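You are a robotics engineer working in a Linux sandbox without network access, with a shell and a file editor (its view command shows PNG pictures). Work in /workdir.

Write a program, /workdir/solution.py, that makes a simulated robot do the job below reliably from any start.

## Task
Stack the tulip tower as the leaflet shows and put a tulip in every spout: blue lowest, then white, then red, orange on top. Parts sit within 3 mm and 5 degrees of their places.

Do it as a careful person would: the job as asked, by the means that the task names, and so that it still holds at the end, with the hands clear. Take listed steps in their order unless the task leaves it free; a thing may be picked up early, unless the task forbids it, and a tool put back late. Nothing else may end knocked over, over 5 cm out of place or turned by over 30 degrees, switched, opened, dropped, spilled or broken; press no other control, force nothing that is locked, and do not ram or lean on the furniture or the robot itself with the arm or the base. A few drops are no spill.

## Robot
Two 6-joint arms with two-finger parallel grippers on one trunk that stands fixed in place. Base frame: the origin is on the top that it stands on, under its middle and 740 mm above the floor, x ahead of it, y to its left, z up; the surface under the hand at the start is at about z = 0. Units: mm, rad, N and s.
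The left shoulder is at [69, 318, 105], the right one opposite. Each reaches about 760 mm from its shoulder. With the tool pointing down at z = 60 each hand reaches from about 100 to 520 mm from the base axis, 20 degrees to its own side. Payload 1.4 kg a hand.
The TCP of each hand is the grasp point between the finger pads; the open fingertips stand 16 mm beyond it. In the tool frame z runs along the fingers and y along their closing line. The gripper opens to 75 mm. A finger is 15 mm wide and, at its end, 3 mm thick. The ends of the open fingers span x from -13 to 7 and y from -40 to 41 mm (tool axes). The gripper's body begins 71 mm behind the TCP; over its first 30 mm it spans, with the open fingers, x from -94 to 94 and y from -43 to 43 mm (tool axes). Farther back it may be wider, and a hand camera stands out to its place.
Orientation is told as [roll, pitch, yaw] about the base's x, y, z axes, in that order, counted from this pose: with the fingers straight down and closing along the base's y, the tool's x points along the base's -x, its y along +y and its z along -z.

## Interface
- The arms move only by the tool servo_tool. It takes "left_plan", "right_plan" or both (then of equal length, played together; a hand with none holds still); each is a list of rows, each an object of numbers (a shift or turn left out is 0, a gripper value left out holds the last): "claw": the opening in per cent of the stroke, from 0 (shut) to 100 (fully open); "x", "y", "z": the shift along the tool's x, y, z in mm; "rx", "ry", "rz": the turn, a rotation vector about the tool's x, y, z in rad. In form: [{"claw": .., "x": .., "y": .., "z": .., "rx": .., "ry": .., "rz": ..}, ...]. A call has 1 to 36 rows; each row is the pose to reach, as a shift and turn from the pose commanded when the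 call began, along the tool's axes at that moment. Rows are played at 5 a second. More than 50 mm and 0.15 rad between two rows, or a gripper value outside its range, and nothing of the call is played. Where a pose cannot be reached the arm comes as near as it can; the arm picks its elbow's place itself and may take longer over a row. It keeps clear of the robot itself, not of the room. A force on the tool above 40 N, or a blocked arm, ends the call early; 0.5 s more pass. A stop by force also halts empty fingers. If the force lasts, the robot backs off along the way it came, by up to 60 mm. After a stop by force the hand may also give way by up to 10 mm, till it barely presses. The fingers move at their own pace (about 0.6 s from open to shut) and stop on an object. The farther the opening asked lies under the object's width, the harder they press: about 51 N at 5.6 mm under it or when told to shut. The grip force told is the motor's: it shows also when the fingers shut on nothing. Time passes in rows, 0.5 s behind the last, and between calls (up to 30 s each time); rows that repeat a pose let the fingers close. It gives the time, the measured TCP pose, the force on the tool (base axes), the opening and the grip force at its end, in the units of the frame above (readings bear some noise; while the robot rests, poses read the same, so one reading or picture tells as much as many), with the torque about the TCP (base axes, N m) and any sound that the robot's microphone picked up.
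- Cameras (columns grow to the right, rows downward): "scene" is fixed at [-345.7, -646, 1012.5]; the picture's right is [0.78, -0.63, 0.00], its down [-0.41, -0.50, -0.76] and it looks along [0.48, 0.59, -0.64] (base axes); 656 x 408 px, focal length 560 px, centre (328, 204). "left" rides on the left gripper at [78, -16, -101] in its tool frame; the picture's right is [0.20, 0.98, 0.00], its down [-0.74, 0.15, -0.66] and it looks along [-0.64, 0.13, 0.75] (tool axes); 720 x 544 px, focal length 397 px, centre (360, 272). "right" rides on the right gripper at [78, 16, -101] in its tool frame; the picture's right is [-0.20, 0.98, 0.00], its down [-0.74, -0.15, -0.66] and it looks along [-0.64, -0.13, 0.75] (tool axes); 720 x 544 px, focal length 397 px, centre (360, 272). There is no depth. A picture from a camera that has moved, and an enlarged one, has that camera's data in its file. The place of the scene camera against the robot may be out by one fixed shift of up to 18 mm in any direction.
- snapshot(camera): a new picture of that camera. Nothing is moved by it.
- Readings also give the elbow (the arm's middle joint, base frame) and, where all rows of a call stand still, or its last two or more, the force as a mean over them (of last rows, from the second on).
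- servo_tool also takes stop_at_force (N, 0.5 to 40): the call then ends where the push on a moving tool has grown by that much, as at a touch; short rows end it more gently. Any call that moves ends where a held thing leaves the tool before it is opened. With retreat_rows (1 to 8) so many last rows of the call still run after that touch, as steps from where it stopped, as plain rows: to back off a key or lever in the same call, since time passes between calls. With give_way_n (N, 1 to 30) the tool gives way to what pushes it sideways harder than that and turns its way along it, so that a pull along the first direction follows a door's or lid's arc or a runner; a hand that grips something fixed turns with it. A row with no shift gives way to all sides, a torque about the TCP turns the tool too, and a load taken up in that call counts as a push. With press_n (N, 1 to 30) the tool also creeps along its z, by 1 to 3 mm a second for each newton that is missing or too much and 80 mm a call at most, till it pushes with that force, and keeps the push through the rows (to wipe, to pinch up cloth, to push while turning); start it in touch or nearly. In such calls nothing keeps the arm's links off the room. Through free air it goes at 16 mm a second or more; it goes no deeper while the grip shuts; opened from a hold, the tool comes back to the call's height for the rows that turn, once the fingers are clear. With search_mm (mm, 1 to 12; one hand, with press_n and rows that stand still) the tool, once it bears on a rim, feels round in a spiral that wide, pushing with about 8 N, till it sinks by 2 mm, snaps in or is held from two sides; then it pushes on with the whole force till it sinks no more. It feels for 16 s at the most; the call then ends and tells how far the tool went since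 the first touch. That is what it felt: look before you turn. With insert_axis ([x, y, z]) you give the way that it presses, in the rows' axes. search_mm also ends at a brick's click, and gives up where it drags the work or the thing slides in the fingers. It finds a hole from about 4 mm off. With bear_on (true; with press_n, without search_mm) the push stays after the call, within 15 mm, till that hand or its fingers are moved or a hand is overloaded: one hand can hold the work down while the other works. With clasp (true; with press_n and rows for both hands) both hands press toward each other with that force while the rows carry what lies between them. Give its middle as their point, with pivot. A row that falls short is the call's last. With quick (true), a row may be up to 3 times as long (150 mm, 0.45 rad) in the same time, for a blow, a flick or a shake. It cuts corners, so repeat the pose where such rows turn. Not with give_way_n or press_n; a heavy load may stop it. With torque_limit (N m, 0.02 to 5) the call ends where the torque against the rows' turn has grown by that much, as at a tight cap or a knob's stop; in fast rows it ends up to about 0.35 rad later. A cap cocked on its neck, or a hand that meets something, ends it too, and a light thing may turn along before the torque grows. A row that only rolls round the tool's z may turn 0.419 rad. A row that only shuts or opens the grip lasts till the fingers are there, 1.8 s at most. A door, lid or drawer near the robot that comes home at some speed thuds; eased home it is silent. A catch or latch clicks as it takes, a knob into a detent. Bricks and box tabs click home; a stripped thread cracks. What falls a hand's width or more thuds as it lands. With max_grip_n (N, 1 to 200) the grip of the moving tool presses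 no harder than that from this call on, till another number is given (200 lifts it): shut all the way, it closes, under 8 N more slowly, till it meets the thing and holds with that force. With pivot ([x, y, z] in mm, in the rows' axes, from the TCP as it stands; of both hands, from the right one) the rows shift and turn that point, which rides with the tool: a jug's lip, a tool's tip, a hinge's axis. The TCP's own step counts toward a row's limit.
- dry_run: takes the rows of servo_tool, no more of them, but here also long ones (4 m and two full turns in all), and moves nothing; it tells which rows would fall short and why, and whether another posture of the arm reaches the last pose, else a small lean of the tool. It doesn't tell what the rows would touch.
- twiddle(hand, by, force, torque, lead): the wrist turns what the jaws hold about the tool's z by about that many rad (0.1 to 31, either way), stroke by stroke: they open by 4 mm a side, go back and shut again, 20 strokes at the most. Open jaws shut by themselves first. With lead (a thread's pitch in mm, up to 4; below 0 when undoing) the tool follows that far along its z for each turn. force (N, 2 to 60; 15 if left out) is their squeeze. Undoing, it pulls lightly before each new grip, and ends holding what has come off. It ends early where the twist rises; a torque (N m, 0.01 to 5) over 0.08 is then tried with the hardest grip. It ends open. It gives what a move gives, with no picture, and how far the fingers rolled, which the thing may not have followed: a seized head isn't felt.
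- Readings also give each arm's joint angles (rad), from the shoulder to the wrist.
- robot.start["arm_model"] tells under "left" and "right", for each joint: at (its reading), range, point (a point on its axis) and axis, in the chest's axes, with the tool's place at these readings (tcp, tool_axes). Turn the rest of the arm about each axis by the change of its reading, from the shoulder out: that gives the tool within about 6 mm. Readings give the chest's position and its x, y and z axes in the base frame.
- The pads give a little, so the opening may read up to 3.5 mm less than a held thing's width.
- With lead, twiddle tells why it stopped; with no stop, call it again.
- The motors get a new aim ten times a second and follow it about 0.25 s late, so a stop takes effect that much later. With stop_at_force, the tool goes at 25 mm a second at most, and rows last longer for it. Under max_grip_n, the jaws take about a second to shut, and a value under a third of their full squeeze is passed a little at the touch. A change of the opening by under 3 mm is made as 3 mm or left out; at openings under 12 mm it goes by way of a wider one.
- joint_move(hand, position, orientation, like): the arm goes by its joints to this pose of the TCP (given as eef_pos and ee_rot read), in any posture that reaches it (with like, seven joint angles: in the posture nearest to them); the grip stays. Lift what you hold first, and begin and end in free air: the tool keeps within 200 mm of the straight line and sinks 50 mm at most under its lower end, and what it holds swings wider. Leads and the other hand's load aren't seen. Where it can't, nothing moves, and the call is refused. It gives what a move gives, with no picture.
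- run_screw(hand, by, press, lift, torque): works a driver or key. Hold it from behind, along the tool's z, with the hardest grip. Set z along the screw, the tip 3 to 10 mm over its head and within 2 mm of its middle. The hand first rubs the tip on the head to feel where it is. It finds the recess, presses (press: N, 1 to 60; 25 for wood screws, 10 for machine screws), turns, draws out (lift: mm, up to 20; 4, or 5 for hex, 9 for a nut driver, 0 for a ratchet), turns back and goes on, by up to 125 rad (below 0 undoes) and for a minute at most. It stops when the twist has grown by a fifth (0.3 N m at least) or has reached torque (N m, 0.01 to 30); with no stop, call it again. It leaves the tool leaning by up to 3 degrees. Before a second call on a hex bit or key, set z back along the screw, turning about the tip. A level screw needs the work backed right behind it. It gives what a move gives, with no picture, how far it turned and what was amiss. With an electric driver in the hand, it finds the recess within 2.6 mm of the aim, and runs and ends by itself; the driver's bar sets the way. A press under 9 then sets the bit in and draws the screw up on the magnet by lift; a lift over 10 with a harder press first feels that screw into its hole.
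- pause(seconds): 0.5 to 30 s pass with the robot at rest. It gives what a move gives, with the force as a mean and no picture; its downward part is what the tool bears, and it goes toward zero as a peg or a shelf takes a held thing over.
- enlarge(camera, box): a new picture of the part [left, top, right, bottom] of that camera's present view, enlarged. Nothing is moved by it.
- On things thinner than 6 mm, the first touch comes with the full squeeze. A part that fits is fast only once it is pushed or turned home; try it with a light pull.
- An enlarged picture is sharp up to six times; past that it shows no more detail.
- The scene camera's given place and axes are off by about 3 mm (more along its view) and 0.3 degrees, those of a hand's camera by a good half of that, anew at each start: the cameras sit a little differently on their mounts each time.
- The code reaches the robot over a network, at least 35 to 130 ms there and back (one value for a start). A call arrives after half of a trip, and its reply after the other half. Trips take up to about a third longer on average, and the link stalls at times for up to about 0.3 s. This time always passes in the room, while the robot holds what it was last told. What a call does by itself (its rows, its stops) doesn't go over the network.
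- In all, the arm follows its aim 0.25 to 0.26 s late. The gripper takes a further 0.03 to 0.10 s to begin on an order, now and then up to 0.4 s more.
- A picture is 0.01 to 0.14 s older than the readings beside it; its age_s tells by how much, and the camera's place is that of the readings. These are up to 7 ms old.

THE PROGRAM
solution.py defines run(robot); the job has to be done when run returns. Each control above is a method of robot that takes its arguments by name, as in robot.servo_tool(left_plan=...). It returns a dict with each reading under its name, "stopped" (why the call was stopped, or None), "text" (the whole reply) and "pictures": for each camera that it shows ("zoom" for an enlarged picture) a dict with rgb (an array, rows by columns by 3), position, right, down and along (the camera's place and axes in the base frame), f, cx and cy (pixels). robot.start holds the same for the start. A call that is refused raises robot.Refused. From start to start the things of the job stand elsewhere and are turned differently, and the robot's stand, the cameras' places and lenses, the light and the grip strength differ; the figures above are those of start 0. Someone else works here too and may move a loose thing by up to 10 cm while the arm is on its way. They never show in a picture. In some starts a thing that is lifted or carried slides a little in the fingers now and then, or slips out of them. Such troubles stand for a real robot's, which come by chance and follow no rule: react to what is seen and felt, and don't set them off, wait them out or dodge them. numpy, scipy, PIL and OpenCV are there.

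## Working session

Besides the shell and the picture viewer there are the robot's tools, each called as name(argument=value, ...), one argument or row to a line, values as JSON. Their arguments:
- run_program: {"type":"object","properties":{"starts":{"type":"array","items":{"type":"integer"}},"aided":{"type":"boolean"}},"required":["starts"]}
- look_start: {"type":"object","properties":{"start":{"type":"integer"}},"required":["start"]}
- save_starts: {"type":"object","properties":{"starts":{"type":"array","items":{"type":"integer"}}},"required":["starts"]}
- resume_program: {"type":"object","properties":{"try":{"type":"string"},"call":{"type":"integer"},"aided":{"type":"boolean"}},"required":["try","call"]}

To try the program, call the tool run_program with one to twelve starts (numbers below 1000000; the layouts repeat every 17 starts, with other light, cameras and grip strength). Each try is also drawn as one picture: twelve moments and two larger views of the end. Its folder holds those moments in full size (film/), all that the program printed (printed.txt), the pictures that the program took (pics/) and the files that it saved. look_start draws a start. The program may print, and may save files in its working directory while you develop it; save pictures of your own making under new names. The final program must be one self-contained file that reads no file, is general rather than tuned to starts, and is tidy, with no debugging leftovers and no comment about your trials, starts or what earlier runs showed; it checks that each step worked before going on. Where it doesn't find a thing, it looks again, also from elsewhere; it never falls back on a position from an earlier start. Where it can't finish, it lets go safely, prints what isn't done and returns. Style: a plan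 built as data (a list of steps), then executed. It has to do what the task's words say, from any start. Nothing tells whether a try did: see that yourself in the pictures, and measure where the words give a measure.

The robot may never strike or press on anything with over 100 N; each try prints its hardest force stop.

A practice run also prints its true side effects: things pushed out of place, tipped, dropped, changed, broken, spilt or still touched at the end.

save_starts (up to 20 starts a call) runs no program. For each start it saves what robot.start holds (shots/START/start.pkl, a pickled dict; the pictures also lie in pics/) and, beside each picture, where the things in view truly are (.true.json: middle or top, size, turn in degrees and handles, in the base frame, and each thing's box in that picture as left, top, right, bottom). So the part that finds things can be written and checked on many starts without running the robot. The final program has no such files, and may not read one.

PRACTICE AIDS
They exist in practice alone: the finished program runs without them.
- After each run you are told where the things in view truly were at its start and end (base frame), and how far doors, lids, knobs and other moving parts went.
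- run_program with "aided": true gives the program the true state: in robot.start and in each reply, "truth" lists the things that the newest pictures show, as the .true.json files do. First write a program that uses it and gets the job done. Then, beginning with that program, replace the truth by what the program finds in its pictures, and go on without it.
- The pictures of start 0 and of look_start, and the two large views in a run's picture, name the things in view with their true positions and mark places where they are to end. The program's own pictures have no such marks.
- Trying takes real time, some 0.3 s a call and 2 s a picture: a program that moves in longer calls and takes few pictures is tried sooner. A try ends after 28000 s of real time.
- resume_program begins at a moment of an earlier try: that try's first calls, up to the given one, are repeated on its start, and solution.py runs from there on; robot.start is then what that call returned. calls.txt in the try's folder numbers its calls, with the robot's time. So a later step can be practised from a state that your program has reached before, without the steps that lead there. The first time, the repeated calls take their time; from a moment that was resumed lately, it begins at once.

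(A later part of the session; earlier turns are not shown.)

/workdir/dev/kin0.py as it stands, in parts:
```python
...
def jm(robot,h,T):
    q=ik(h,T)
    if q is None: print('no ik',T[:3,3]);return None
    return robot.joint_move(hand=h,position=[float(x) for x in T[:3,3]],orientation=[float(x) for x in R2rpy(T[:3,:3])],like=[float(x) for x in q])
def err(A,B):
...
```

View /tmp/a.png

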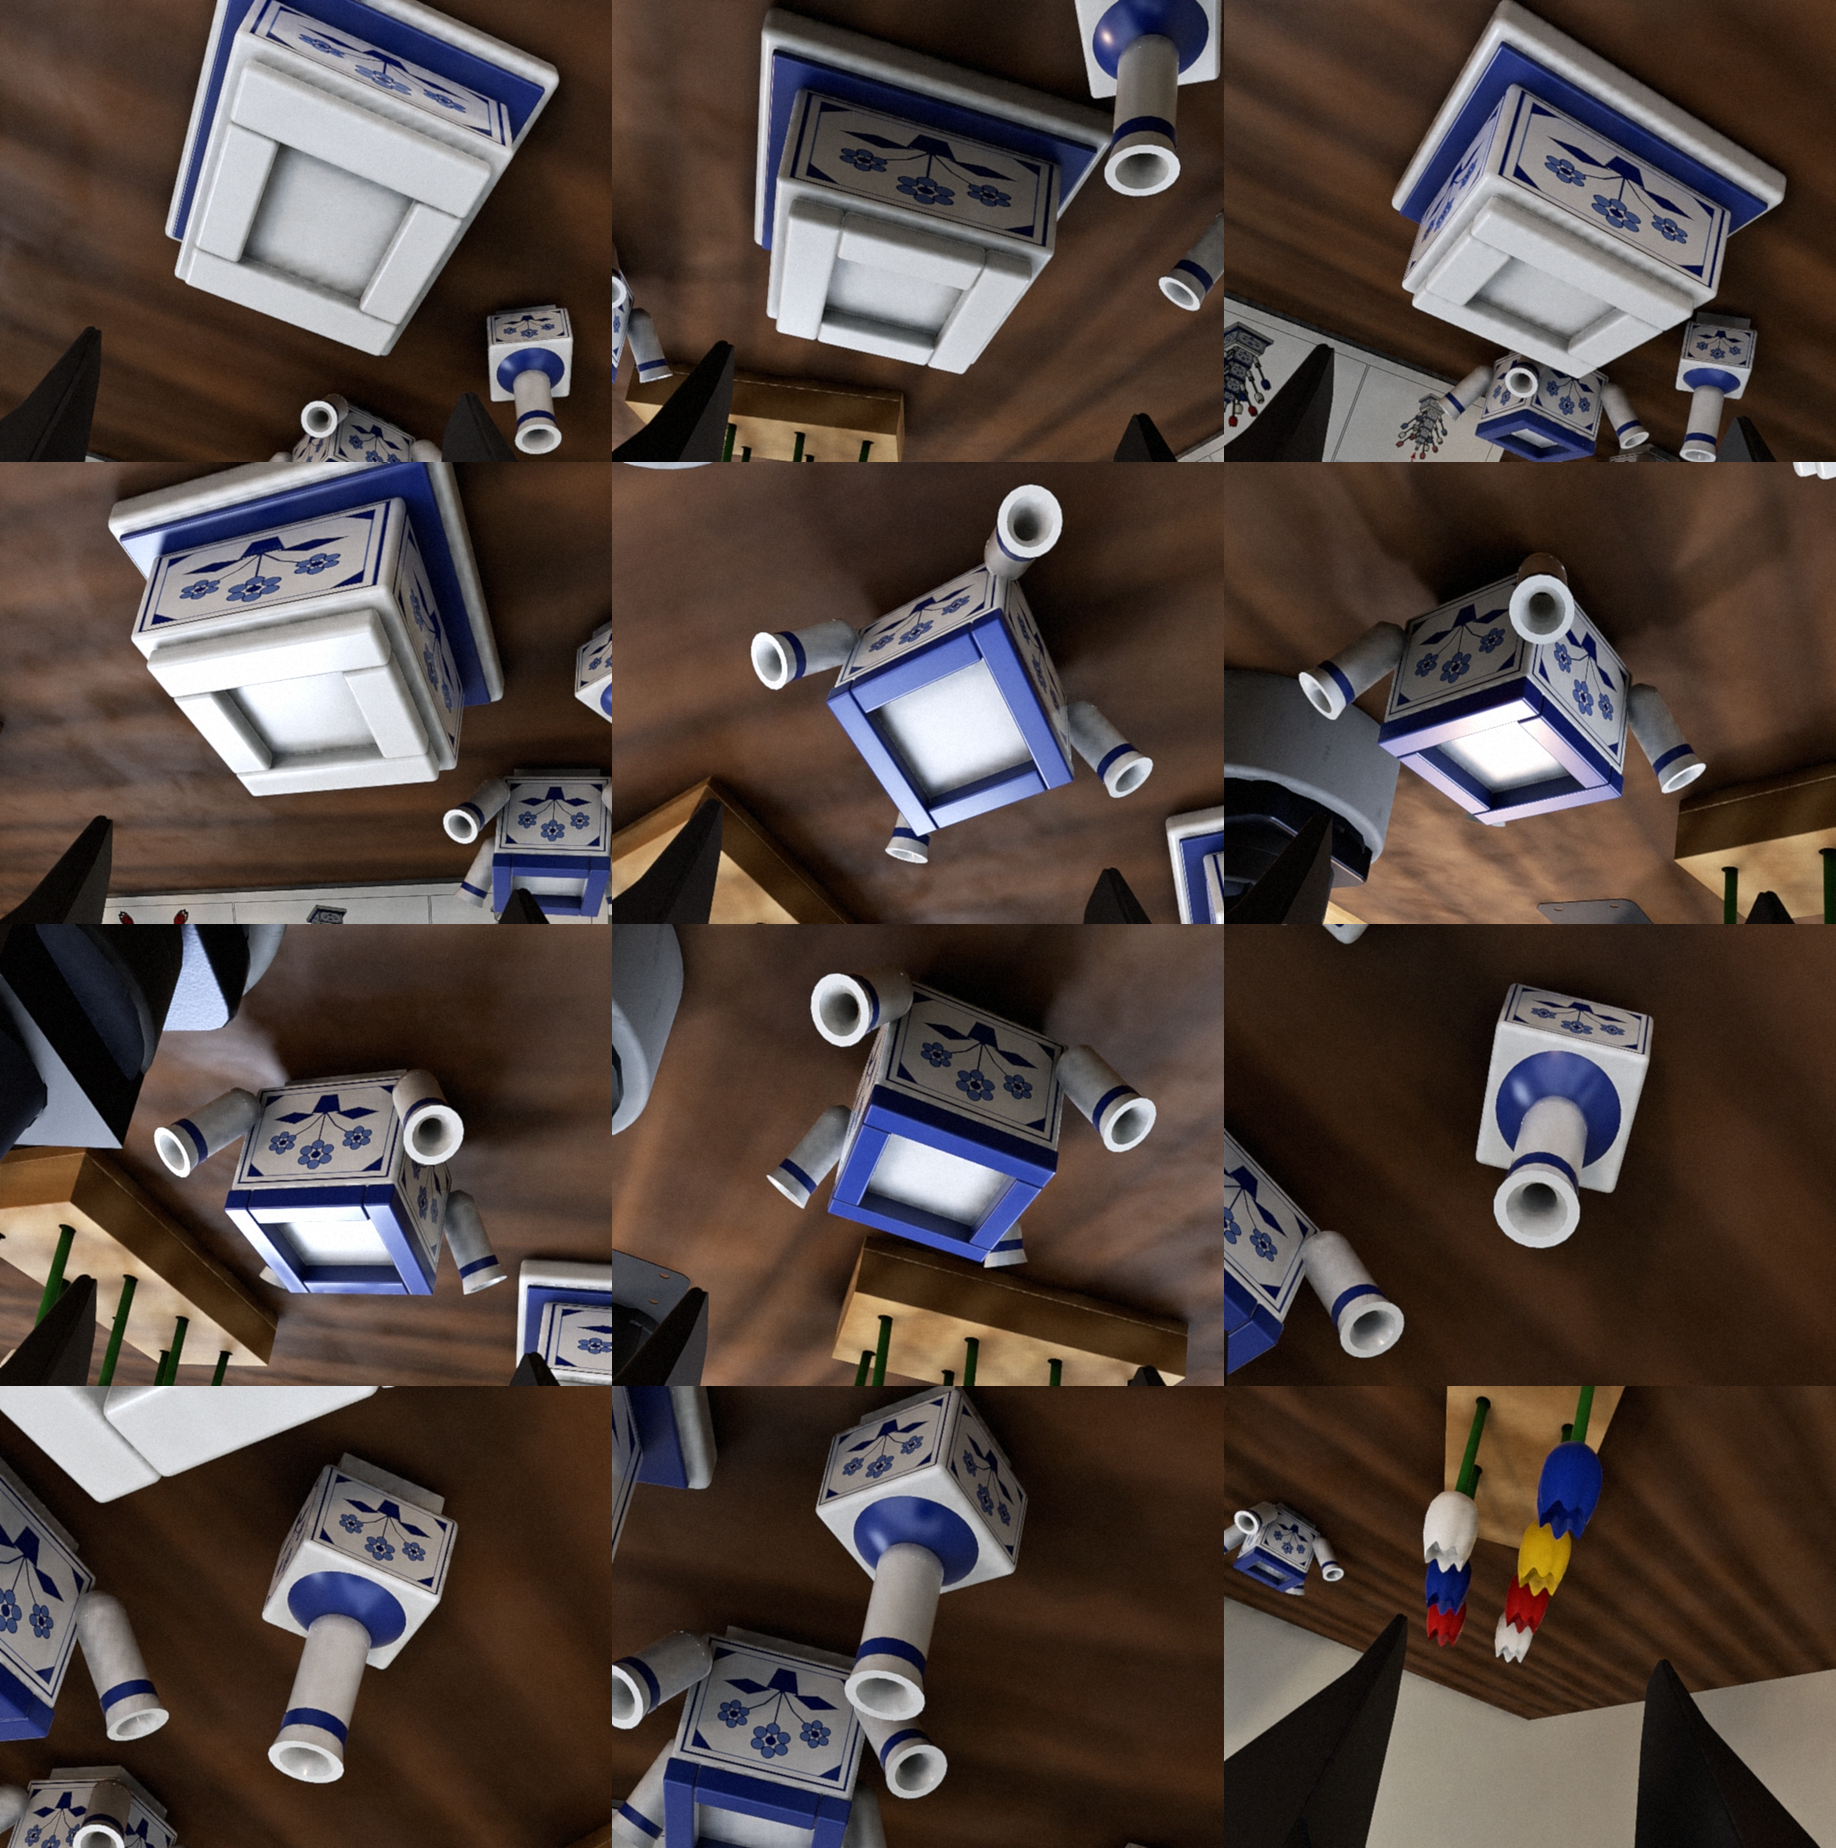

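```bash
cd /workdir/dev; cat > p1_geometry.py <<'E'
import itertools
from dataclasses import dataclass, field

import cv2
import numpy as np
from scipy import ndimage
from scipy.spatial import ConvexHull
from scipy.spatial.transform import Rotation

# ---------------------------------------------------------------- geometry (mm, rad, 4 x 4 poses)

EX, EY, EZ = np.eye(3)
DEG = np.pi / 180


def unit(v):
    v = np.asarray(v, float)
    return v / np.maximum(np.linalg.norm(v, axis=-1, keepdims=True), 1e-9)


def norm(v):
    return np.linalg.norm(v, axis=-1)


def rot(vector):
    return Rotation.from_rotvec(np.asarray(vector, float)).as_matrix()


def rotvec(matrix):
    return Rotation.from_matrix(matrix).as_rotvec()


def frame(position=(0, 0, 0), turn=np.eye(3)):
    position, turn = np.asarray(position, float), np.asarray(turn, float)
    pose = np.zeros(np.broadcast_shapes(position.shape[:-1], turn.shape[:-2]) + (4, 4))
    pose[..., :3, :3], pose[..., :3, 3], pose[..., 3, 3] = turn, position, 1
    return pose


def spin(vector):
    return frame(turn=rot(vector))


def inv(pose):
    back = np.swapaxes(pose[..., :3, :3], -1, -2)
    return frame(-(back @ pose[..., :3, 3:])[..., 0], back)


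def place(pose, points):
    return np.asarray(points, float) @ pose[:3, :3].T + pose[:3, 3]


def shifted(pose, by):
    return frame(by) @ pose


def nudged(pose, step, centre):
    """The pose turned by step[3:] about a centre and shifted by step[:3]."""
    return frame(centre + step[:3]) @ spin(step[3:]) @ frame(-centre) @ pose


def offset(start, end, centre):
    """The step with which nudged() takes start to end."""
    change = end @ inv(start)
    return np.r_[place(change, centre) - centre, rotvec(change[:3, :3])]


def turn_between(a, b):
    a, b = unit(a), unit(b)
    return unit(np.cross(a, b)) * np.arctan2(norm(np.cross(a, b)), a @ b)


def angle_between(a, b):
    return np.arccos(np.clip(np.sum(unit(a) * unit(b), -1), -1, 1))


def along(position, axis):
    """A frame at a position with its z along an axis."""
    return frame(position, rot(turn_between(EZ, axis)) if unit(axis)[2] > -0.999 else rot(EX * np.pi))


def blend(start, end, share):
    step = offset(start, end, start[:3, 3])
    return nudged(start, step * share, start[:3, 3])


def ring(count):
    angle = (np.arange(count) + 0.5) * 2 * np.pi / count
    return np.c_[np.cos(angle), np.sin(angle), np.zeros(count)]


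QUARTERS = [spin(EZ * k * np.pi / 2) for k in range(4)]
E
cat > p2_shapes.py <<'E'


# ---------------------------------------------------------------- shapes: convex solids and their edges

OTHER, WHITE, BLUE, GREEN, RED, ORANGE, YELLOW, BEECH, BLACK, PAINTED = range(10)
PLANES = 16


class Shape:
    """Convex solids, for sight lines and clearance, and the edges that a camera sees of them."""

    def __init__(self, spacing=2.0):
        self.spacing = spacing
        self.planes, self.corners, self.paints = [], [], []
        self.marks, self.limbs = [], []

    def hull(self, corners, paint):
        corners = np.asarray(corners, float)
        planes = np.unique(ConvexHull(corners).equations.round(5), axis=0)
        self.planes.append(np.resize(planes, (PLANES, 4)))
        self.corners.append(corners)
        self.paints.append(paint)

    def count(self, length):
        return max(2, round(length / self.spacing))

    def line(self, start, end, towards=(0, 0, 0), facing=(0, 0, 0)):
        """A straight edge. A painted one has its blue side towards, on a face that looks along facing."""
        start, end = np.asarray(start, float), np.asarray(end, float)
        count = self.count(norm(end - start))
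        for share in (np.arange(count) + 0.5) / count:
            self.marks.append(np.r_[start + share * (end - start), unit(end - start), towards, facing])

    def circle(self, pose, radius):
        for out in ring(self.count(2 * np.pi * radius)):
            self.marks.append(np.r_[place(pose, out * radius), pose[:3, :3] @ np.cross(EZ, out), np.zeros(6)])

    def box(self, low, high, paint, pose=np.eye(4), bevel=0.0):
        corners = np.array(list(itertools.product(*zip(low, high))), float)
        self.hull(place(pose, corners), paint)
        if bevel is not None:
            inner = place(pose, corners - np.sign(corners - corners.mean(0)) * bevel)
            for i, bit in itertools.product(range(8), (1, 2, 4)):
                if not i & bit:
                    self.line(inner[i], inner[i | bit])

    def block(self, width, foot, top, paint, bevel=0.0):
        self.box((-width / 2, -width / 2, foot), (width / 2, width / 2, top), paint, bevel=bevel)

    def rim(self, width, hollow, foot, top, paint, bevel=0.0):
        """Four walls round a square recess."""
        for quarter in QUARTERS:
            self.box((hollow / 2, -width / 2, foot), (width / 2, width / 2, top), paint, quarter, None)
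            for half in (width / 2 - bevel, hollow / 2 + bevel):
                for a, b in (((-half, top - bevel), (half, top - bevel)), ((-half, foot), (half, foot)),
                             ((half, foot), (half, top - bevel))):
                    self.line(place(quarter, (half, *a)), place(quarter, (half, *b)))

    def lathe(self, pose, profile, circles=()):
        """A turned body from rows of (height, radius, paint up to the next row)."""
        for (z0, r0, paint), (z1, r1, _) in zip(profile, profile[1:]):
            self.hull(place(pose, np.r_[ring(12) * r0 + EZ * z0, ring(12) * r1 + EZ * z1]), paint)
            count = self.count(z1 - z0)
            for share in (np.arange(count) + 0.5) / count:
                self.limbs.append(np.r_[place(pose, EZ * (z0 + share * (z1 - z0))), pose[:3, 2],
                                        r0 + share * (r1 - r0), (r1 - r0) / (z1 - z0)])
        for height, radius in circles:
            self.circle(pose @ frame(EZ * height), radius)

    def decorate(self, width, foot, top):
        """The blue motif on the four sides of a block."""
        for quarter, outline in itertools.product(QUARTERS, MOTIF):
            points = place(quarter, [(width / 2, u * width, foot + v * (top - foot)) for u, v in outline])
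            for a, b in zip(points, np.roll(points, -1, 0)):
                inward = np.cross(quarter[:3, 0], unit(b - a))
                self.line(a, b, inward * np.sign(inward @ (points.mean(0) - a)), quarter[:3, 0])

    def done(self):
        self.planes, self.paints = np.array(self.planes), np.array(self.paints)
        self.centres = np.array([(c.min(0) + c.max(0)) / 2 for c in self.corners])
        self.radii = np.array([norm(c - m).max() for c, m in zip(self.corners, self.centres)])
        self.marks, self.limbs = np.reshape(self.marks, (-1, 12)), np.reshape(self.limbs, (-1, 8))
        self.vertices = np.concatenate(self.corners)
        self.middle = (self.vertices.min(0) + self.vertices.max(0)) / 2
        self.reach = norm(self.vertices - self.middle).max()
        return self

    def edges(self, eye):
        """Rows of (point, tangent, blue side, face normal) with the outlines as seen from eye."""
        centre, axis, radius, slope = self.limbs[:, :3], self.limbs[:, 3:6], self.limbs[:, 6], self.limbs[:, 7]
        height = np.sum((eye - centre) * axis, 1)
        across = eye - centre - height[:, None] * axis
        cos = np.clip((radius + slope * height) / np.maximum(norm(across), 1e-6), -1, 1)[:, None]
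        rows = [self.marks]
        for side in (1, -1):
            out = cos * unit(across) + side * np.sqrt(1 - cos ** 2) * np.cross(axis, unit(across))
            tangent = unit(axis + slope[:, None] * out) * (abs(cos) < 0.97)
            rows.append(np.c_[centre + radius[:, None] * out, tangent, np.zeros((len(out), 6))])
        return np.concatenate(rows)


class Solids:
    """Shapes at their poses, gathered for ray casts and distances."""

    def __init__(self, placed):
        placed = list(placed)
        planes = [np.zeros((0, PLANES, 4))] + [shape.planes @ inv(pose) for shape, pose in placed]
        self.planes = np.concatenate(planes).astype(np.float32)
        self.centres = np.concatenate([np.zeros((0, 3))] + [place(pose, shape.centres) for shape, pose in placed])
        self.radii = np.concatenate([[]] + [shape.radii for shape, _ in placed])
        self.paints = np.concatenate([[]] + [shape.paints for shape, _ in placed]).astype(int)

    def cast(self, eye, rays):
        """Distance to the first solid along each unit ray (inf for none), and its number (-1)."""
        to = self.centres - eye
        ray, solid = np.nonzero(np.maximum(rays @ to.T, 0) ** 2 >= np.sum(to ** 2, 1) - self.radii ** 2)
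        start = (self.planes @ np.r_[eye, 1].astype(np.float32))[solid]
        rate = (self.planes[solid, :, :3] @ rays[ray, :, None].astype(np.float32))[..., 0]
        cut = -start / np.where(abs(rate) < 1e-7, 1e-7, rate)
        enter = np.where(rate <= -1e-7, cut, 0).max(1, initial=0)
        leave = np.where(rate > -1e-7, cut, np.inf).min(1, initial=np.inf)
        hits = np.flatnonzero(enter < leave)
        hits = hits[np.argsort(-enter[hits])]
        depth, which = np.full(len(rays), np.inf), np.full(len(rays), -1)
        depth[ray[hits]], which[ray[hits]] = enter[hits], solid[hits]
        return depth, which

    def distance(self, points, most):
        """Distance from each point to the nearest solid, no more than most."""
        squares = np.sum(points ** 2, 1)[:, None] - 2 * points @ self.centres.T + np.sum(self.centres ** 2, 1)
        point, solid = np.nonzero(squares < (self.radii + most) ** 2)
        gaps = (self.planes[solid, :, :3] @ points[point, :, None].astype(np.float32))[..., 0]
        gaps = (gaps + self.planes[solid, :, 3]).max(1, initial=-np.inf)
        gaps = np.maximum(gaps, np.sqrt(np.maximum(squares[point, solid], 0)) - self.radii[solid])
        nearest = np.full(len(points), float(most))
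        np.minimum.at(nearest, point, gaps)
        return nearest
E
cat > p4_vision.py <<'E'


# ---------------------------------------------------------------- vision: fitting shapes to pictures

def ramp(value, low, high):
    return np.clip((value - low) / (high - low), 0, 1)


class View:
    """A picture, its camera, and for each pixel how well it fits each paint."""

    def __init__(self, picture, pose=None, white=(1, 1, 1)):
        self.f, self.centre = picture["f"], np.array([picture["cx"], picture["cy"]]) - 0.5
        axes = np.array([picture[name] for name in ("right", "down", "along")], float).T
        self.pose = frame(picture["position"], rot(rotvec(axes))) if pose is None else pose
        self.rgb = np.asarray(picture["rgb"], np.float32) / np.asarray(white, np.float32)
        self.size = np.array(self.rgb.shape[1::-1])
        red, green, blue = cv2.split(cv2.GaussianBlur(self.rgb, (0, 0), 0.8))
        light = (red + green + blue) / 3 + 12
        cool, leafy = (blue - red) / light, (green - (red + blue) / 2) / light
        self.tones = cv2.merge([np.log(light), cool * 0.9, leafy * 1.2])
        hue = (green - blue) / np.maximum(red - blue, 1)
        warm = ramp(-cool, 0.5, 0.9)
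        paint = [np.ones_like(light)] * 10
        paint[WHITE] = ramp(-abs(cool), -0.5, -0.22) * ramp(light, 45, 85)
        paint[BLUE] = ramp(cool, 0.1, 0.4)
        paint[GREEN] = ramp((green - np.maximum(red, blue)) / light, -0.02, 0.18)
        paint[RED] = warm * ramp(-hue, -0.2, -0.1)
        paint[ORANGE] = ramp(-cool, 0.8, 1.2) * ramp(hue, 0.1, 0.2) * ramp(-hue, -0.62, -0.5)
        paint[YELLOW] = ramp(-cool, 0.8, 1.1) * ramp(hue, 0.55, 0.68)
        paint[BEECH] = ramp(-cool, 0.15, 0.35) * ramp(hue, 0.35, 0.48)
        paint[BLACK] = ramp(-light, -110, -60) * ramp(-abs(cool), -0.45, -0.25)
        paint[PAINTED] = np.maximum(paint[WHITE], 0.7 * paint[BLUE])
        self.paint = np.array(paint)

    @property
    def eye(self):
        return self.pose[:3, 3]

    def project(self, points):
        local = (points - self.eye) @ self.pose[:3, :3]
        return local[..., :2] / np.maximum(local[..., 2:], 1) * self.f + self.centre

    def rays(self, pixels):
        return unit(np.c_[(pixels - self.centre) / self.f, np.ones(len(pixels))] @ self.pose[:3, :3].T)

    def shows(self, pixels, margin=2):
        return np.all((pixels >= margin) & (pixels < self.size - margin), -1)

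    def paint_at(self, paints, pixels):
        x, y = np.moveaxis(np.clip(np.rint(pixels).astype(int), 0, self.size - 1), -1, 0)
        return self.paint[paints, y, x]

    def agreement(self, edges, pixels, gap):
        """How well the paints on the two sides of pixels (edges by any number) are those expected."""
        step = edges.normals[:, None] * gap
        first, second = edges.paints[:, :1], edges.paints[:, 1:]
        a, b = self.paint_at(first, pixels - step), self.paint_at(second, pixels + step)
        spill_a = self.paint_at(first, pixels + step) * (first != OTHER)
        spill_b = self.paint_at(second, pixels - step) * (second != OTHER)
        spill = np.where((first == OTHER) | (second == OTHER), spill_a + spill_b, spill_a * spill_b)
        return a * b * (1 - 0.75 * spill) * self.shows(pixels)


class Edges:
    """The edge points of a shape that a view can see, with the paints expected on their two sides."""

    def __init__(self, view, shape, pose, solids, most=500):
        rows = shape.edges(place(inv(pose), view.eye))
        points = place(pose, rows[:, :3])
        tangents, towards, facing = (rows[:, k:k + 3] @ pose[:3, :3].T for k in (3, 6, 9))
        sight, pixels = unit(points - view.eye), view.project(points)
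        painted = norm(facing) > 0
        keep = np.flatnonzero(view.shows(pixels, -0.15 * view.size[1]) & (norm(np.cross(sight, tangents)) > 0.25)
                              & (~painted | (np.sum(sight * facing, 1) < -0.25)))
        if len(keep) > 3 * most:
            keep = keep[np.sort(np.argsort(keep * 0.618034 % 1)[:3 * most])]
        points, pixels, painted = points[keep], pixels[keep], painted[keep]
        normals = unit(view.project(points + 0.1 * tangents[keep]) - pixels)[:, ::-1] * [-1, 1]
        normals[np.sum((view.project(points + 0.1 * towards[keep]) - pixels) * normals, 1) < 0] *= -1
        depth = norm(points - view.eye)
        gap = normals * np.maximum(0.8 * view.f / depth, 0.7)[:, None]
        hit, which = solids.cast(view.eye, view.rays(np.r_[pixels - gap, pixels + gap]))
        hit, which = hit.reshape(2, -1).T - depth[:, None], which.reshape(2, -1).T
        paints = np.where(which < 0, OTHER, solids.paints[which])
        paints[painted] = WHITE, BLUE
        plain = np.where(paints == PAINTED, WHITE, paints)
        alike = plain[:, 0] == plain[:, 1]
        seen = (hit.min(1) > -3.5) & (abs(hit).min(1) < 4.5) & (painted | (plain != BLACK).all(1))
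        seen = np.flatnonzero(seen)
        seen = seen[np.sort(np.argsort(seen * 0.618034 % 1)[:most])]
        self.rows, self.points, self.pixels, self.normals = keep[seen], points[seen], pixels[seen], normals[seen]
        self.paints, self.weights = paints[seen], np.where(alike, 0.3, 1.0)[seen]
        self.scale = view.f / np.median(depth) if len(depth) else 1.0

    def jacobian(self, view, centre):
        """Pixels along each normal for a step of the shape about a centre."""
        local = (self.points - view.eye) @ view.pose[:3, :3]
        pull = np.c_[self.normals, -np.sum(self.normals * local[:, :2], 1) / local[:, 2]] * view.f / local[:, 2:]
        pull = pull @ view.pose[:3, :3].T
        return np.c_[pull, np.cross(self.points - centre, pull)]

    def profile(self, view, reach, step):
        """The evidence for each edge at offsets along its normal."""
        offsets = np.arange(-reach - step, reach + 1.5 * step, step)
        pixels = (self.pixels[:, None] + self.normals[:, None] * offsets[:, None]).astype(np.float32)
        aside = (self.normals[:, None, ::-1] * [1.2, -1.2]).astype(np.float32)
        tones = sum(cv2.remap(view.tones, pixels + k * aside, None, cv2.INTER_LINEAR, borderMode=cv2.BORDER_REPLICATE)
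                    for k in (-1, 0, 1)) / 3
        change = norm(tones[:, 2:] - tones[:, :-2]) / min(step, 1.5)
        peak = change / (ndimage.maximum_filter1d(change, 2 * round(1.5 / step) + 1) + 1e-6)
        strength = change ** 2 / (change ** 2 + 0.15 ** 2) * peak ** 6
        gap = max(1.8, step, min(0.7 * self.scale, 3))
        return offsets[1:-1], strength * (0.04 + 0.96 * view.agreement(self, pixels[:, 1:-1], gap))


def match(view, edges, blur):
    """For each edge: the offset to the picture's edge within about blur pixels, and the trust in it."""
    offsets, evidence = edges.profile(view, 2.5 * blur + 1, max(0.5, blur / 5))
    near = evidence * np.exp(-0.5 * (offsets / blur) ** 2)
    sharp = near ** 2 + 1e-12
    return sharp @ offsets / sharp.sum(1), near.max(1)
E
cat > dv.py <<'E'
import glob,pickle,json,time,sys
from PIL import Image
for f in sorted(glob.glob('/workdir/dev/p[0-9]*_*.py')): exec(compile(open(f).read(),f,'exec'))
np.set_printoptions(precision=2,suppress=True,linewidth=200)
def draw(view,items,others=(),sc=1,gain=1):
    im=cv2.resize(np.clip(view.rgb*gain,0,255).astype(np.uint8),None,fx=sc,fy=sc,interpolation=cv2.INTER_CUBIC)
    S=Solids(list(items)+list(others))
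    for sh,po in items:
        e=Edges(view,sh,po,S,3000)
        for p,w in zip(e.pixels,e.weights):
            cv2.circle(im,tuple(np.rint(((p+.5)*sc-.5)*16).astype(int)),12,(0,255,0) if w>.5 else (255,0,255),-1,cv2.LINE_AA,4)
    return im
def sheet(ims,out='/tmp/a.png',cols=3,scale=1):
    ims=[cv2.resize(i,None,fx=scale,fy=scale,interpolation=cv2.INTER_AREA) for i in ims]
    h=max(i.shape[0] for i in ims);w=max(i.shape[1] for i in ims);rows=(len(ims)+cols-1)//cols
    W=np.zeros((h*rows,w*cols,3),np.uint8)
    for k,i in enumerate(ims): W[k//cols*h:k//cols*h+i.shape[0],k%cols*w:k%cols*w+i.shape[1]]=i
    Image.fromarray(W).save(out)
E
cat > cal0.py <<'E'
from dv import *
import dv
dv.MOTIF=[]
def spout(s,pose,p,L):
    s.lathe(pose,[(-L,p['rb'],WHITE),(-L+p['ch'],p['r'],WHITE),(-p['b0'],p['r'],BLUE),(-p['b1'],p['r'],WHITE),(0,p['rm'],0)],[(-p['b0'],p['r']),(-p['b1'],p['r']),(0,p['rm']),(0,p['ri'])])
def tier(p,s):
    s.block(p['foot'],0,p['z0'],WHITE);s.block(p['w'],p['z0'],p['z1'],PAINTED,.3);s.decorate(p['w'],p['z0'],p['z1'])
    s.rim(p['wr'],p['hol'],p['z1'],p['z2'],BLUE,.2)
    for Q in QUARTERS:
        spout(s,Q@spin(EZ*np.pi/4)@frame((p['mr'],0,p['mz']),rot(EY*p['tilt']*DEG)),p,p['L'])
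    return s.done()
def plinth(p,s):
    s.block(p['w0'],0,p['z0'],WHITE,.5);s.block(p['w1'],p['z0'],p['z1'],BLUE,.2);s.block(p['w'],p['z1'],p['z2'],PAINTED,.5);s.decorate(p['w'],p['z1'],p['z2'])
    s.rim(p['wr'],p['hol'],p['z2'],p['z3'],WHITE,.4)
    return s.done()
def spire(p,s):
    s.block(p['foot'],0,p['z0'],WHITE);s.block(p['w'],p['z0'],p['z1'],PAINTED,.4);s.decorate(p['w'],p['z0'],p['z1'])
    s.lathe(np.eye(4),[(p['z1'],p['rc'],BLUE),(p['z2'],p['r'],WHITE),(p['z3']-p['b0'],p['r'],BLUE),(p['z3']-p['b1'],p['r'],WHITE),(p['z3'],p['rm'],0)],[(p['z1'],p['rc']),(p['z2'],p['r']),(p['z3']-p['b0'],p['r']),(p['z3']-p['b1'],p['r']),(p['z3'],p['rm']),(p['z3'],p['ri'])])
    return s.done()
sp=dict(r=7.5,rm=9,ri=6.3,b0=9,b1=4.5)
PAR={'large':(tier,dict(foot=38,z0=8,w=58,wr=58,z1=50,z2=58,hol=42,mr=63,mz=46,tilt=30,L=36,rb=4,ch=4,**sp)),
'medium':(tier,dict(foot=38,z0=8,w=50,wr=50,z1=50,z2=58,hol=35,mr=57.4,mz=46,tilt=30,L=36,rb=4,ch=4,**sp)),
'small':(tier,dict(foot=32,z0=8,w=42,wr=42,z1=50,z2=58,hol=28,mr=51.7,mz=46,tilt=30,L=36,rb=4,ch=4,**sp)),
'plinth':(plinth,dict(w0=110,z0=10,w1=100,z1=14,w=84,z2=52,wr=76,hol=42,z3=60)),
'spire':(spire,dict(foot=25,z0=8,w=33,z1=32,rc=14,z2=40,z3=70,**sp))}
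POSE={'plinth':([290,150],-90),'large':([140,34],-172),'medium':([432,218],-9),'small':([513,347],-11),'spire':([331,260],34)}
L=pickle.load(open('../runs/008_start0/log.pkl','rb'))
def coarse(v,sh,po,R,step):
    S=Solids([(sh,po)]);best=(-1,)
    g=np.arange(-R,R+1,step);G=np.array(np.meshgrid(g,g)).reshape(2,-1).T
    c=place(po,sh.middle)
    for roll in (-4,0,4):
        p=nudged(po,np.r_[0,0,0,unit(c-v.eye)*roll*DEG],c)
        e=Edges(v,sh,p,Solids([(sh,p)]),200)
        sc=e.weights@v.agreement(e,e.pixels[:,None]+G,step*1.2)/e.weights.sum()
        if sc.max()>best[0]:
            u=v.project(c[None]);r=v.rays(np.r_[u,u+G[sc.argmax()]])
            best=(sc.max(),nudged(p,np.r_[0,0,0,turn_between(*r)],v.eye))
    return best[1]
def fit(v,sh,po,blurs=(8,6,4,3,2,2,1.5,1.5),sig=(10,.05)):
    for b in blurs:
        e=Edges(v,sh,po,Solids([(sh,po)]));c=place(po,sh.middle)
        d,w=match(v,e,b);w=w*e.weights;J=e.jacobian(v,c)
        po=nudged(po,np.linalg.solve(J.T@(J*w[:,None])+np.diag([1/sig[0]**2]*3+[1/sig[1]**2]*3)*b*b,J.T@(w*d)),c)
    return po,w.sum()/e.weights.sum()
if __name__=='__main__':
    ims=[]
    for i in [0,8,10,1,11,14,4,23,20]:
        n,c,r,z=L[i];v=View(z['pictures']['zoom']);f,p=PAR[n];sh=f(p,Shape());po=frame([*POSE[n][0],0],rot(EZ*POSE[n][1]*DEG))
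        t=time.time();po=coarse(v,sh,po,120,5);po,q=fit(v,sh,po);print(n,q,time.time()-t)
        ims.append(draw(v,[(sh,po)],gain=1.3))
    sheet(ims,scale=.8)
E
python3 cal0.py
```

```text
plinth 0.5425325059868065 0.22249531745910645
plinth 0.44091453013939275 0.18952107429504395
plinth 0.32568043213026376 0.17591190338134766
large 0.6728813817907359 0.15662360191345215
large 0.4727928582215101 0.15550851821899414
large 0.45840918207600184 0.14243292808532715
spire 0.6105530604128837 0.10215306282043457
spire 0.48542455328531936 0.10729002952575684
small 0.4988908746464443 0.14521336555480957
```

View /tmp/a.png

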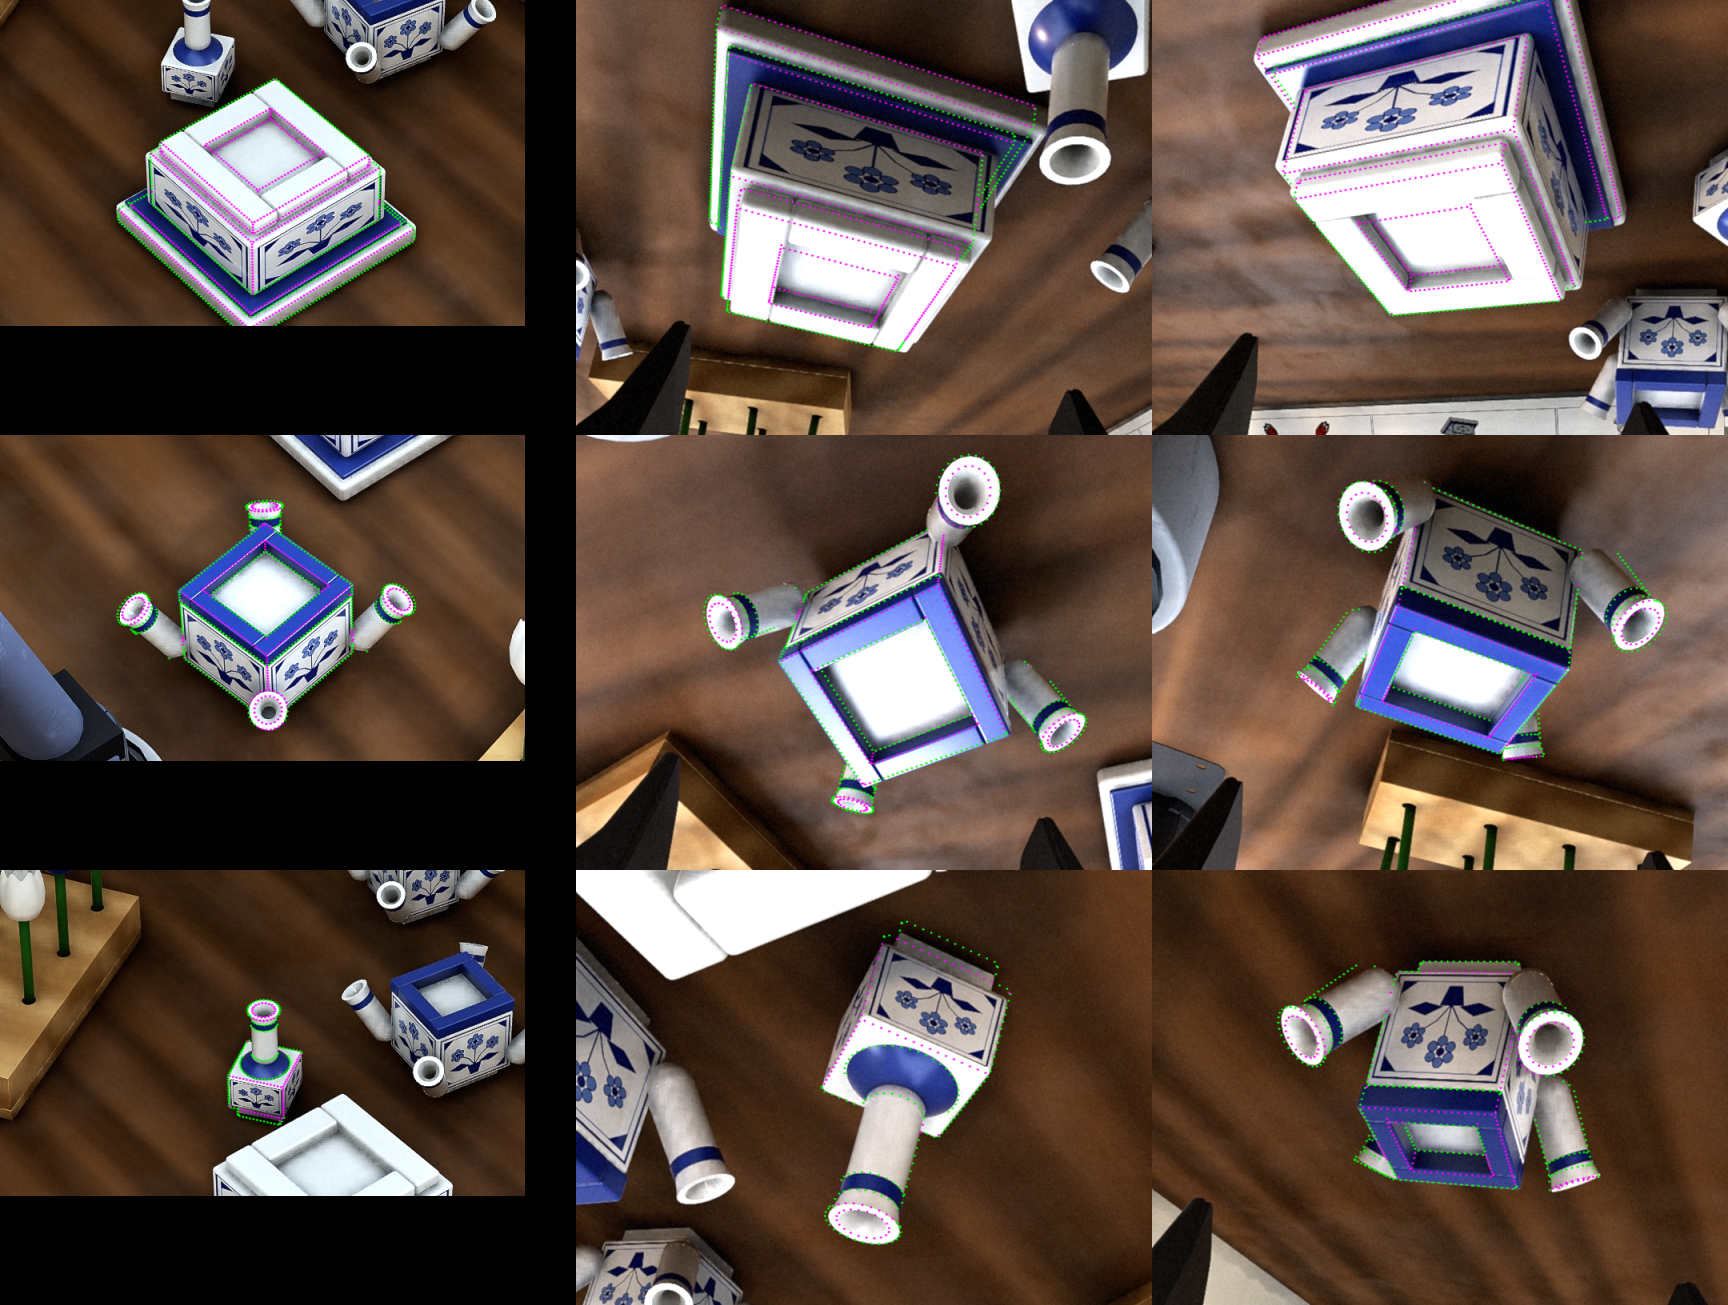

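```bash
cd /workdir/dev; python3 - <<'E'
s=open('p2_shapes.py').read()
s=s.replace('''    def cast(self, eye, rays):''','''    def cast(self, eye, rays, shrink=0.0):''').replace('''start = (self.planes @ np.r_[eye, 1].astype(np.float32))[solid]''','''start = (self.planes @ np.r_[eye, 1].astype(np.float32))[solid] + np.float32(shrink)''')
open('p2_shapes.py','w').write(s)
s=open('p4_vision.py').read()
s=s.replace('''        seen = (hit.min(1) > -3.5) & (abs(hit).min(1) < 4.5) & (painted | (plain != BLACK).all(1))
''','''        clear = solids.cast(view.eye, unit(points - view.eye), 0.7)[0] > depth - 0.3
        seen = clear & (hit.max(1) > -4) & (hit.min(1) > -9) & (hit.min(1) < 6) & (plain != BLACK).all(1)
''')
open('p4_vision.py','w').write(s)
E
cat > cal1.py <<'E'
from cal0 import *
import cal0,dv
class Frozen(Shape):
    def __init__(s,c=None): Shape.__init__(s,1.5);s.cs=list(c) if c else None;s.rec=[]
    def count(s,l):
        n=s.cs.pop(0) if s.cs else Shape.count(s,l);s.rec.append(n);return n
def calib(name,views,poses,fixed,blurs=(8,8,6,6,4,4,3,3,2,2,2),extra=None):
    f,p=PAR[name];p0=dict(p);keys=[k for k in p if k not in fixed];K=len(keys)
    for b in blurs:
        sh=f(p,Frozen());var=[f({**p,k:p[k]+.02},Frozen(sh.rec)) for k in keys]
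        n=K+6*len(views);H=np.zeros((n,n));g=np.zeros(n);qs=[]
        for i,v in enumerate(views):
            po=poses[i];e=Edges(v,sh,po,Solids([(sh,po)]+(extra[i] if extra else [])),1500);c=place(po,sh.middle);d,w=match(v,e,b);w=w*e.weights;J=e.jacobian(v,c)
            eye=place(inv(po),v.eye)
            A=np.zeros((len(d),n));A[:,K+6*i:K+6*i+6]=J
            for k,s in enumerate(var): A[:,k]=np.sum((place(po,s.edges(eye)[e.rows,:3])-e.points)*J[:,:3],1)/.02
            H+=A.T@(A*w[:,None]);g+=A.T@(w*d);qs.append(w.sum()/e.weights.sum())
        x=np.linalg.solve(H+np.diag([.3]*K+[.05,.05,.05,1e3,1e3,1e3]*len(views))*b,g)*1.2
        for k,dx in zip(keys,x): p[k]+=dx
        for i in range(len(views)): poses[i]=nudged(poses[i],x[K+6*i:K+6*i+6],place(poses[i],sh.middle))
    sd=np.sqrt(np.diag(np.linalg.inv(H+1e-6*np.eye(n))))
    print(name,np.round(qs,2),' '.join(f'{k}={p[k]:.2f}'+(f'({sd[keys.index(k)]:.1f})' if k in keys and sd[keys.index(k)]>.15 else '') for k in p))
    return f(p,Shape())
if __name__=='__main__':
    PAR['plinth'][1].update(w0=112,w1=104,w=86,wr=76,hol=44)
    PAR['spire'][1].update(z1=33,rc=15,z2=41)
    ims=[];out={}
    for name,fx in [('large',['z1','w']),('medium',['z1','w']),('small',['z1','w']),('plinth',['z2','w']),('spire',['z3','w'])]:
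        f,p=PAR[name];sh=f(p,Shape());views=[View(z['pictures']['zoom']) for n,c,r,z in L if n==name]
        poses=[fit(v,sh,coarse(v,sh,frame([*POSE[name][0],0],rot(EZ*POSE[name][1]*DEG)),120,5))[0] for v in views]
        sh=calib(name,views,poses,fx)
        print('  scene dist ratio',norm(place(poses[0],sh.middle)-views[0].eye)/norm(np.r_[POSE[name][0],30]-views[0].eye))
        ims+=[draw(v,[(sh,po)],gain=1.3) for v,po in list(zip(views,poses))[2:4]];out[name]=(p,views,poses)
    sheet(ims[:2]+ims[6:],scale=.8)
    pickle.dump({k:(v[0],v[2]) for k,v in out.items()},open('/tmp/cal.pkl','wb'))
    R=[]
    for name,i in [('large',4),('large',3),('small',2),('plinth',4),('plinth',2),('spire',2)]:
        p,views,poses=out[name];v=views[i];po=poses[i]
        po=max([po@Q for Q in QUARTERS],key=lambda t:t[:3,0]@unit(v.eye-t[:3,3]))
        z0,z1=(p['z1'],p['z2']) if name=='plinth' else (p['z0'],p['z1'])
        U,V=np.meshgrid(np.linspace(-.6,.6,600),np.linspace(1.1,-.1,480))
        px=v.project(place(po,np.stack([0*U+p['w']/2,U*p['w'],z0+V*(z1-z0)],-1))).astype(np.float32)
        im=np.clip(cv2.remap(v.rgb,px,None,cv2.INTER_CUBIC)*1.5,0,255).astype(np.uint8)
        im[40:441:40,::10]=(255,0,0);im[::10,50:551:50]=(255,0,0);R.append(im)
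    sheet(R,'/tmp/b.png')
E
time python3 cal1.py
```

```text
large [0.85 0.65 0.58 0.54 0.66] foot=38.00(1000.0) z0=8.17 w=58.00 wr=58.45 z1=50.00 z2=57.27 hol=40.50 mr=62.07 mz=45.01 tilt=35.13 L=36.04(337.1) rb=5.07(154.1) ch=4.71(337.5) r=7.19 rm=8.71 ri=8.73 b0=8.87 b1=5.44
  scene dist ratio 0.9970371916541173
medium [0.8  0.75 0.63 0.72 0.71] foot=33.84(1000.0) z0=8.36 w=50.00 wr=50.49 z1=50.00 z2=57.05 hol=33.53 mr=56.35 mz=45.07 tilt=35.14 L=36.86(252.3) rb=4.24(211.1) ch=3.60(252.5) r=7.23 rm=8.67 ri=6.12 b0=8.93 b1=5.47
  scene dist ratio 0.9925617250709152
small [0.75 0.64 0.72 0.67] foot=30.72 z0=8.31 w=42.00 wr=42.64 z1=50.00 z2=57.15 hol=26.74 mr=50.84 mz=45.10 tilt=35.04 L=36.82(256.9) rb=4.83(124.0) ch=3.99(257.0) r=7.22 rm=8.69 ri=6.24 b0=8.99 b1=5.51
  scene dist ratio 0.9945338004958846
plinth [0.59 0.6  0.6  0.57 0.42] w0=109.67 z0=13.03 w1=101.57 z1=15.32 w=86.00 z2=52.00 wr=76.93 hol=43.56 z3=57.61
  scene dist ratio 0.9650476008267694
spire [0.79 0.8  0.75 0.67] foot=24.58 z0=7.86 w=33.00 z1=29.98 rc=13.48 z2=36.48 z3=70.00 r=7.22 rm=8.50 ri=5.85 b0=8.85 b1=5.09
  scene dist ratio 0.9904536869902262
real	0m42.860s
user	0m51.216s
sys	0m1.470s
```

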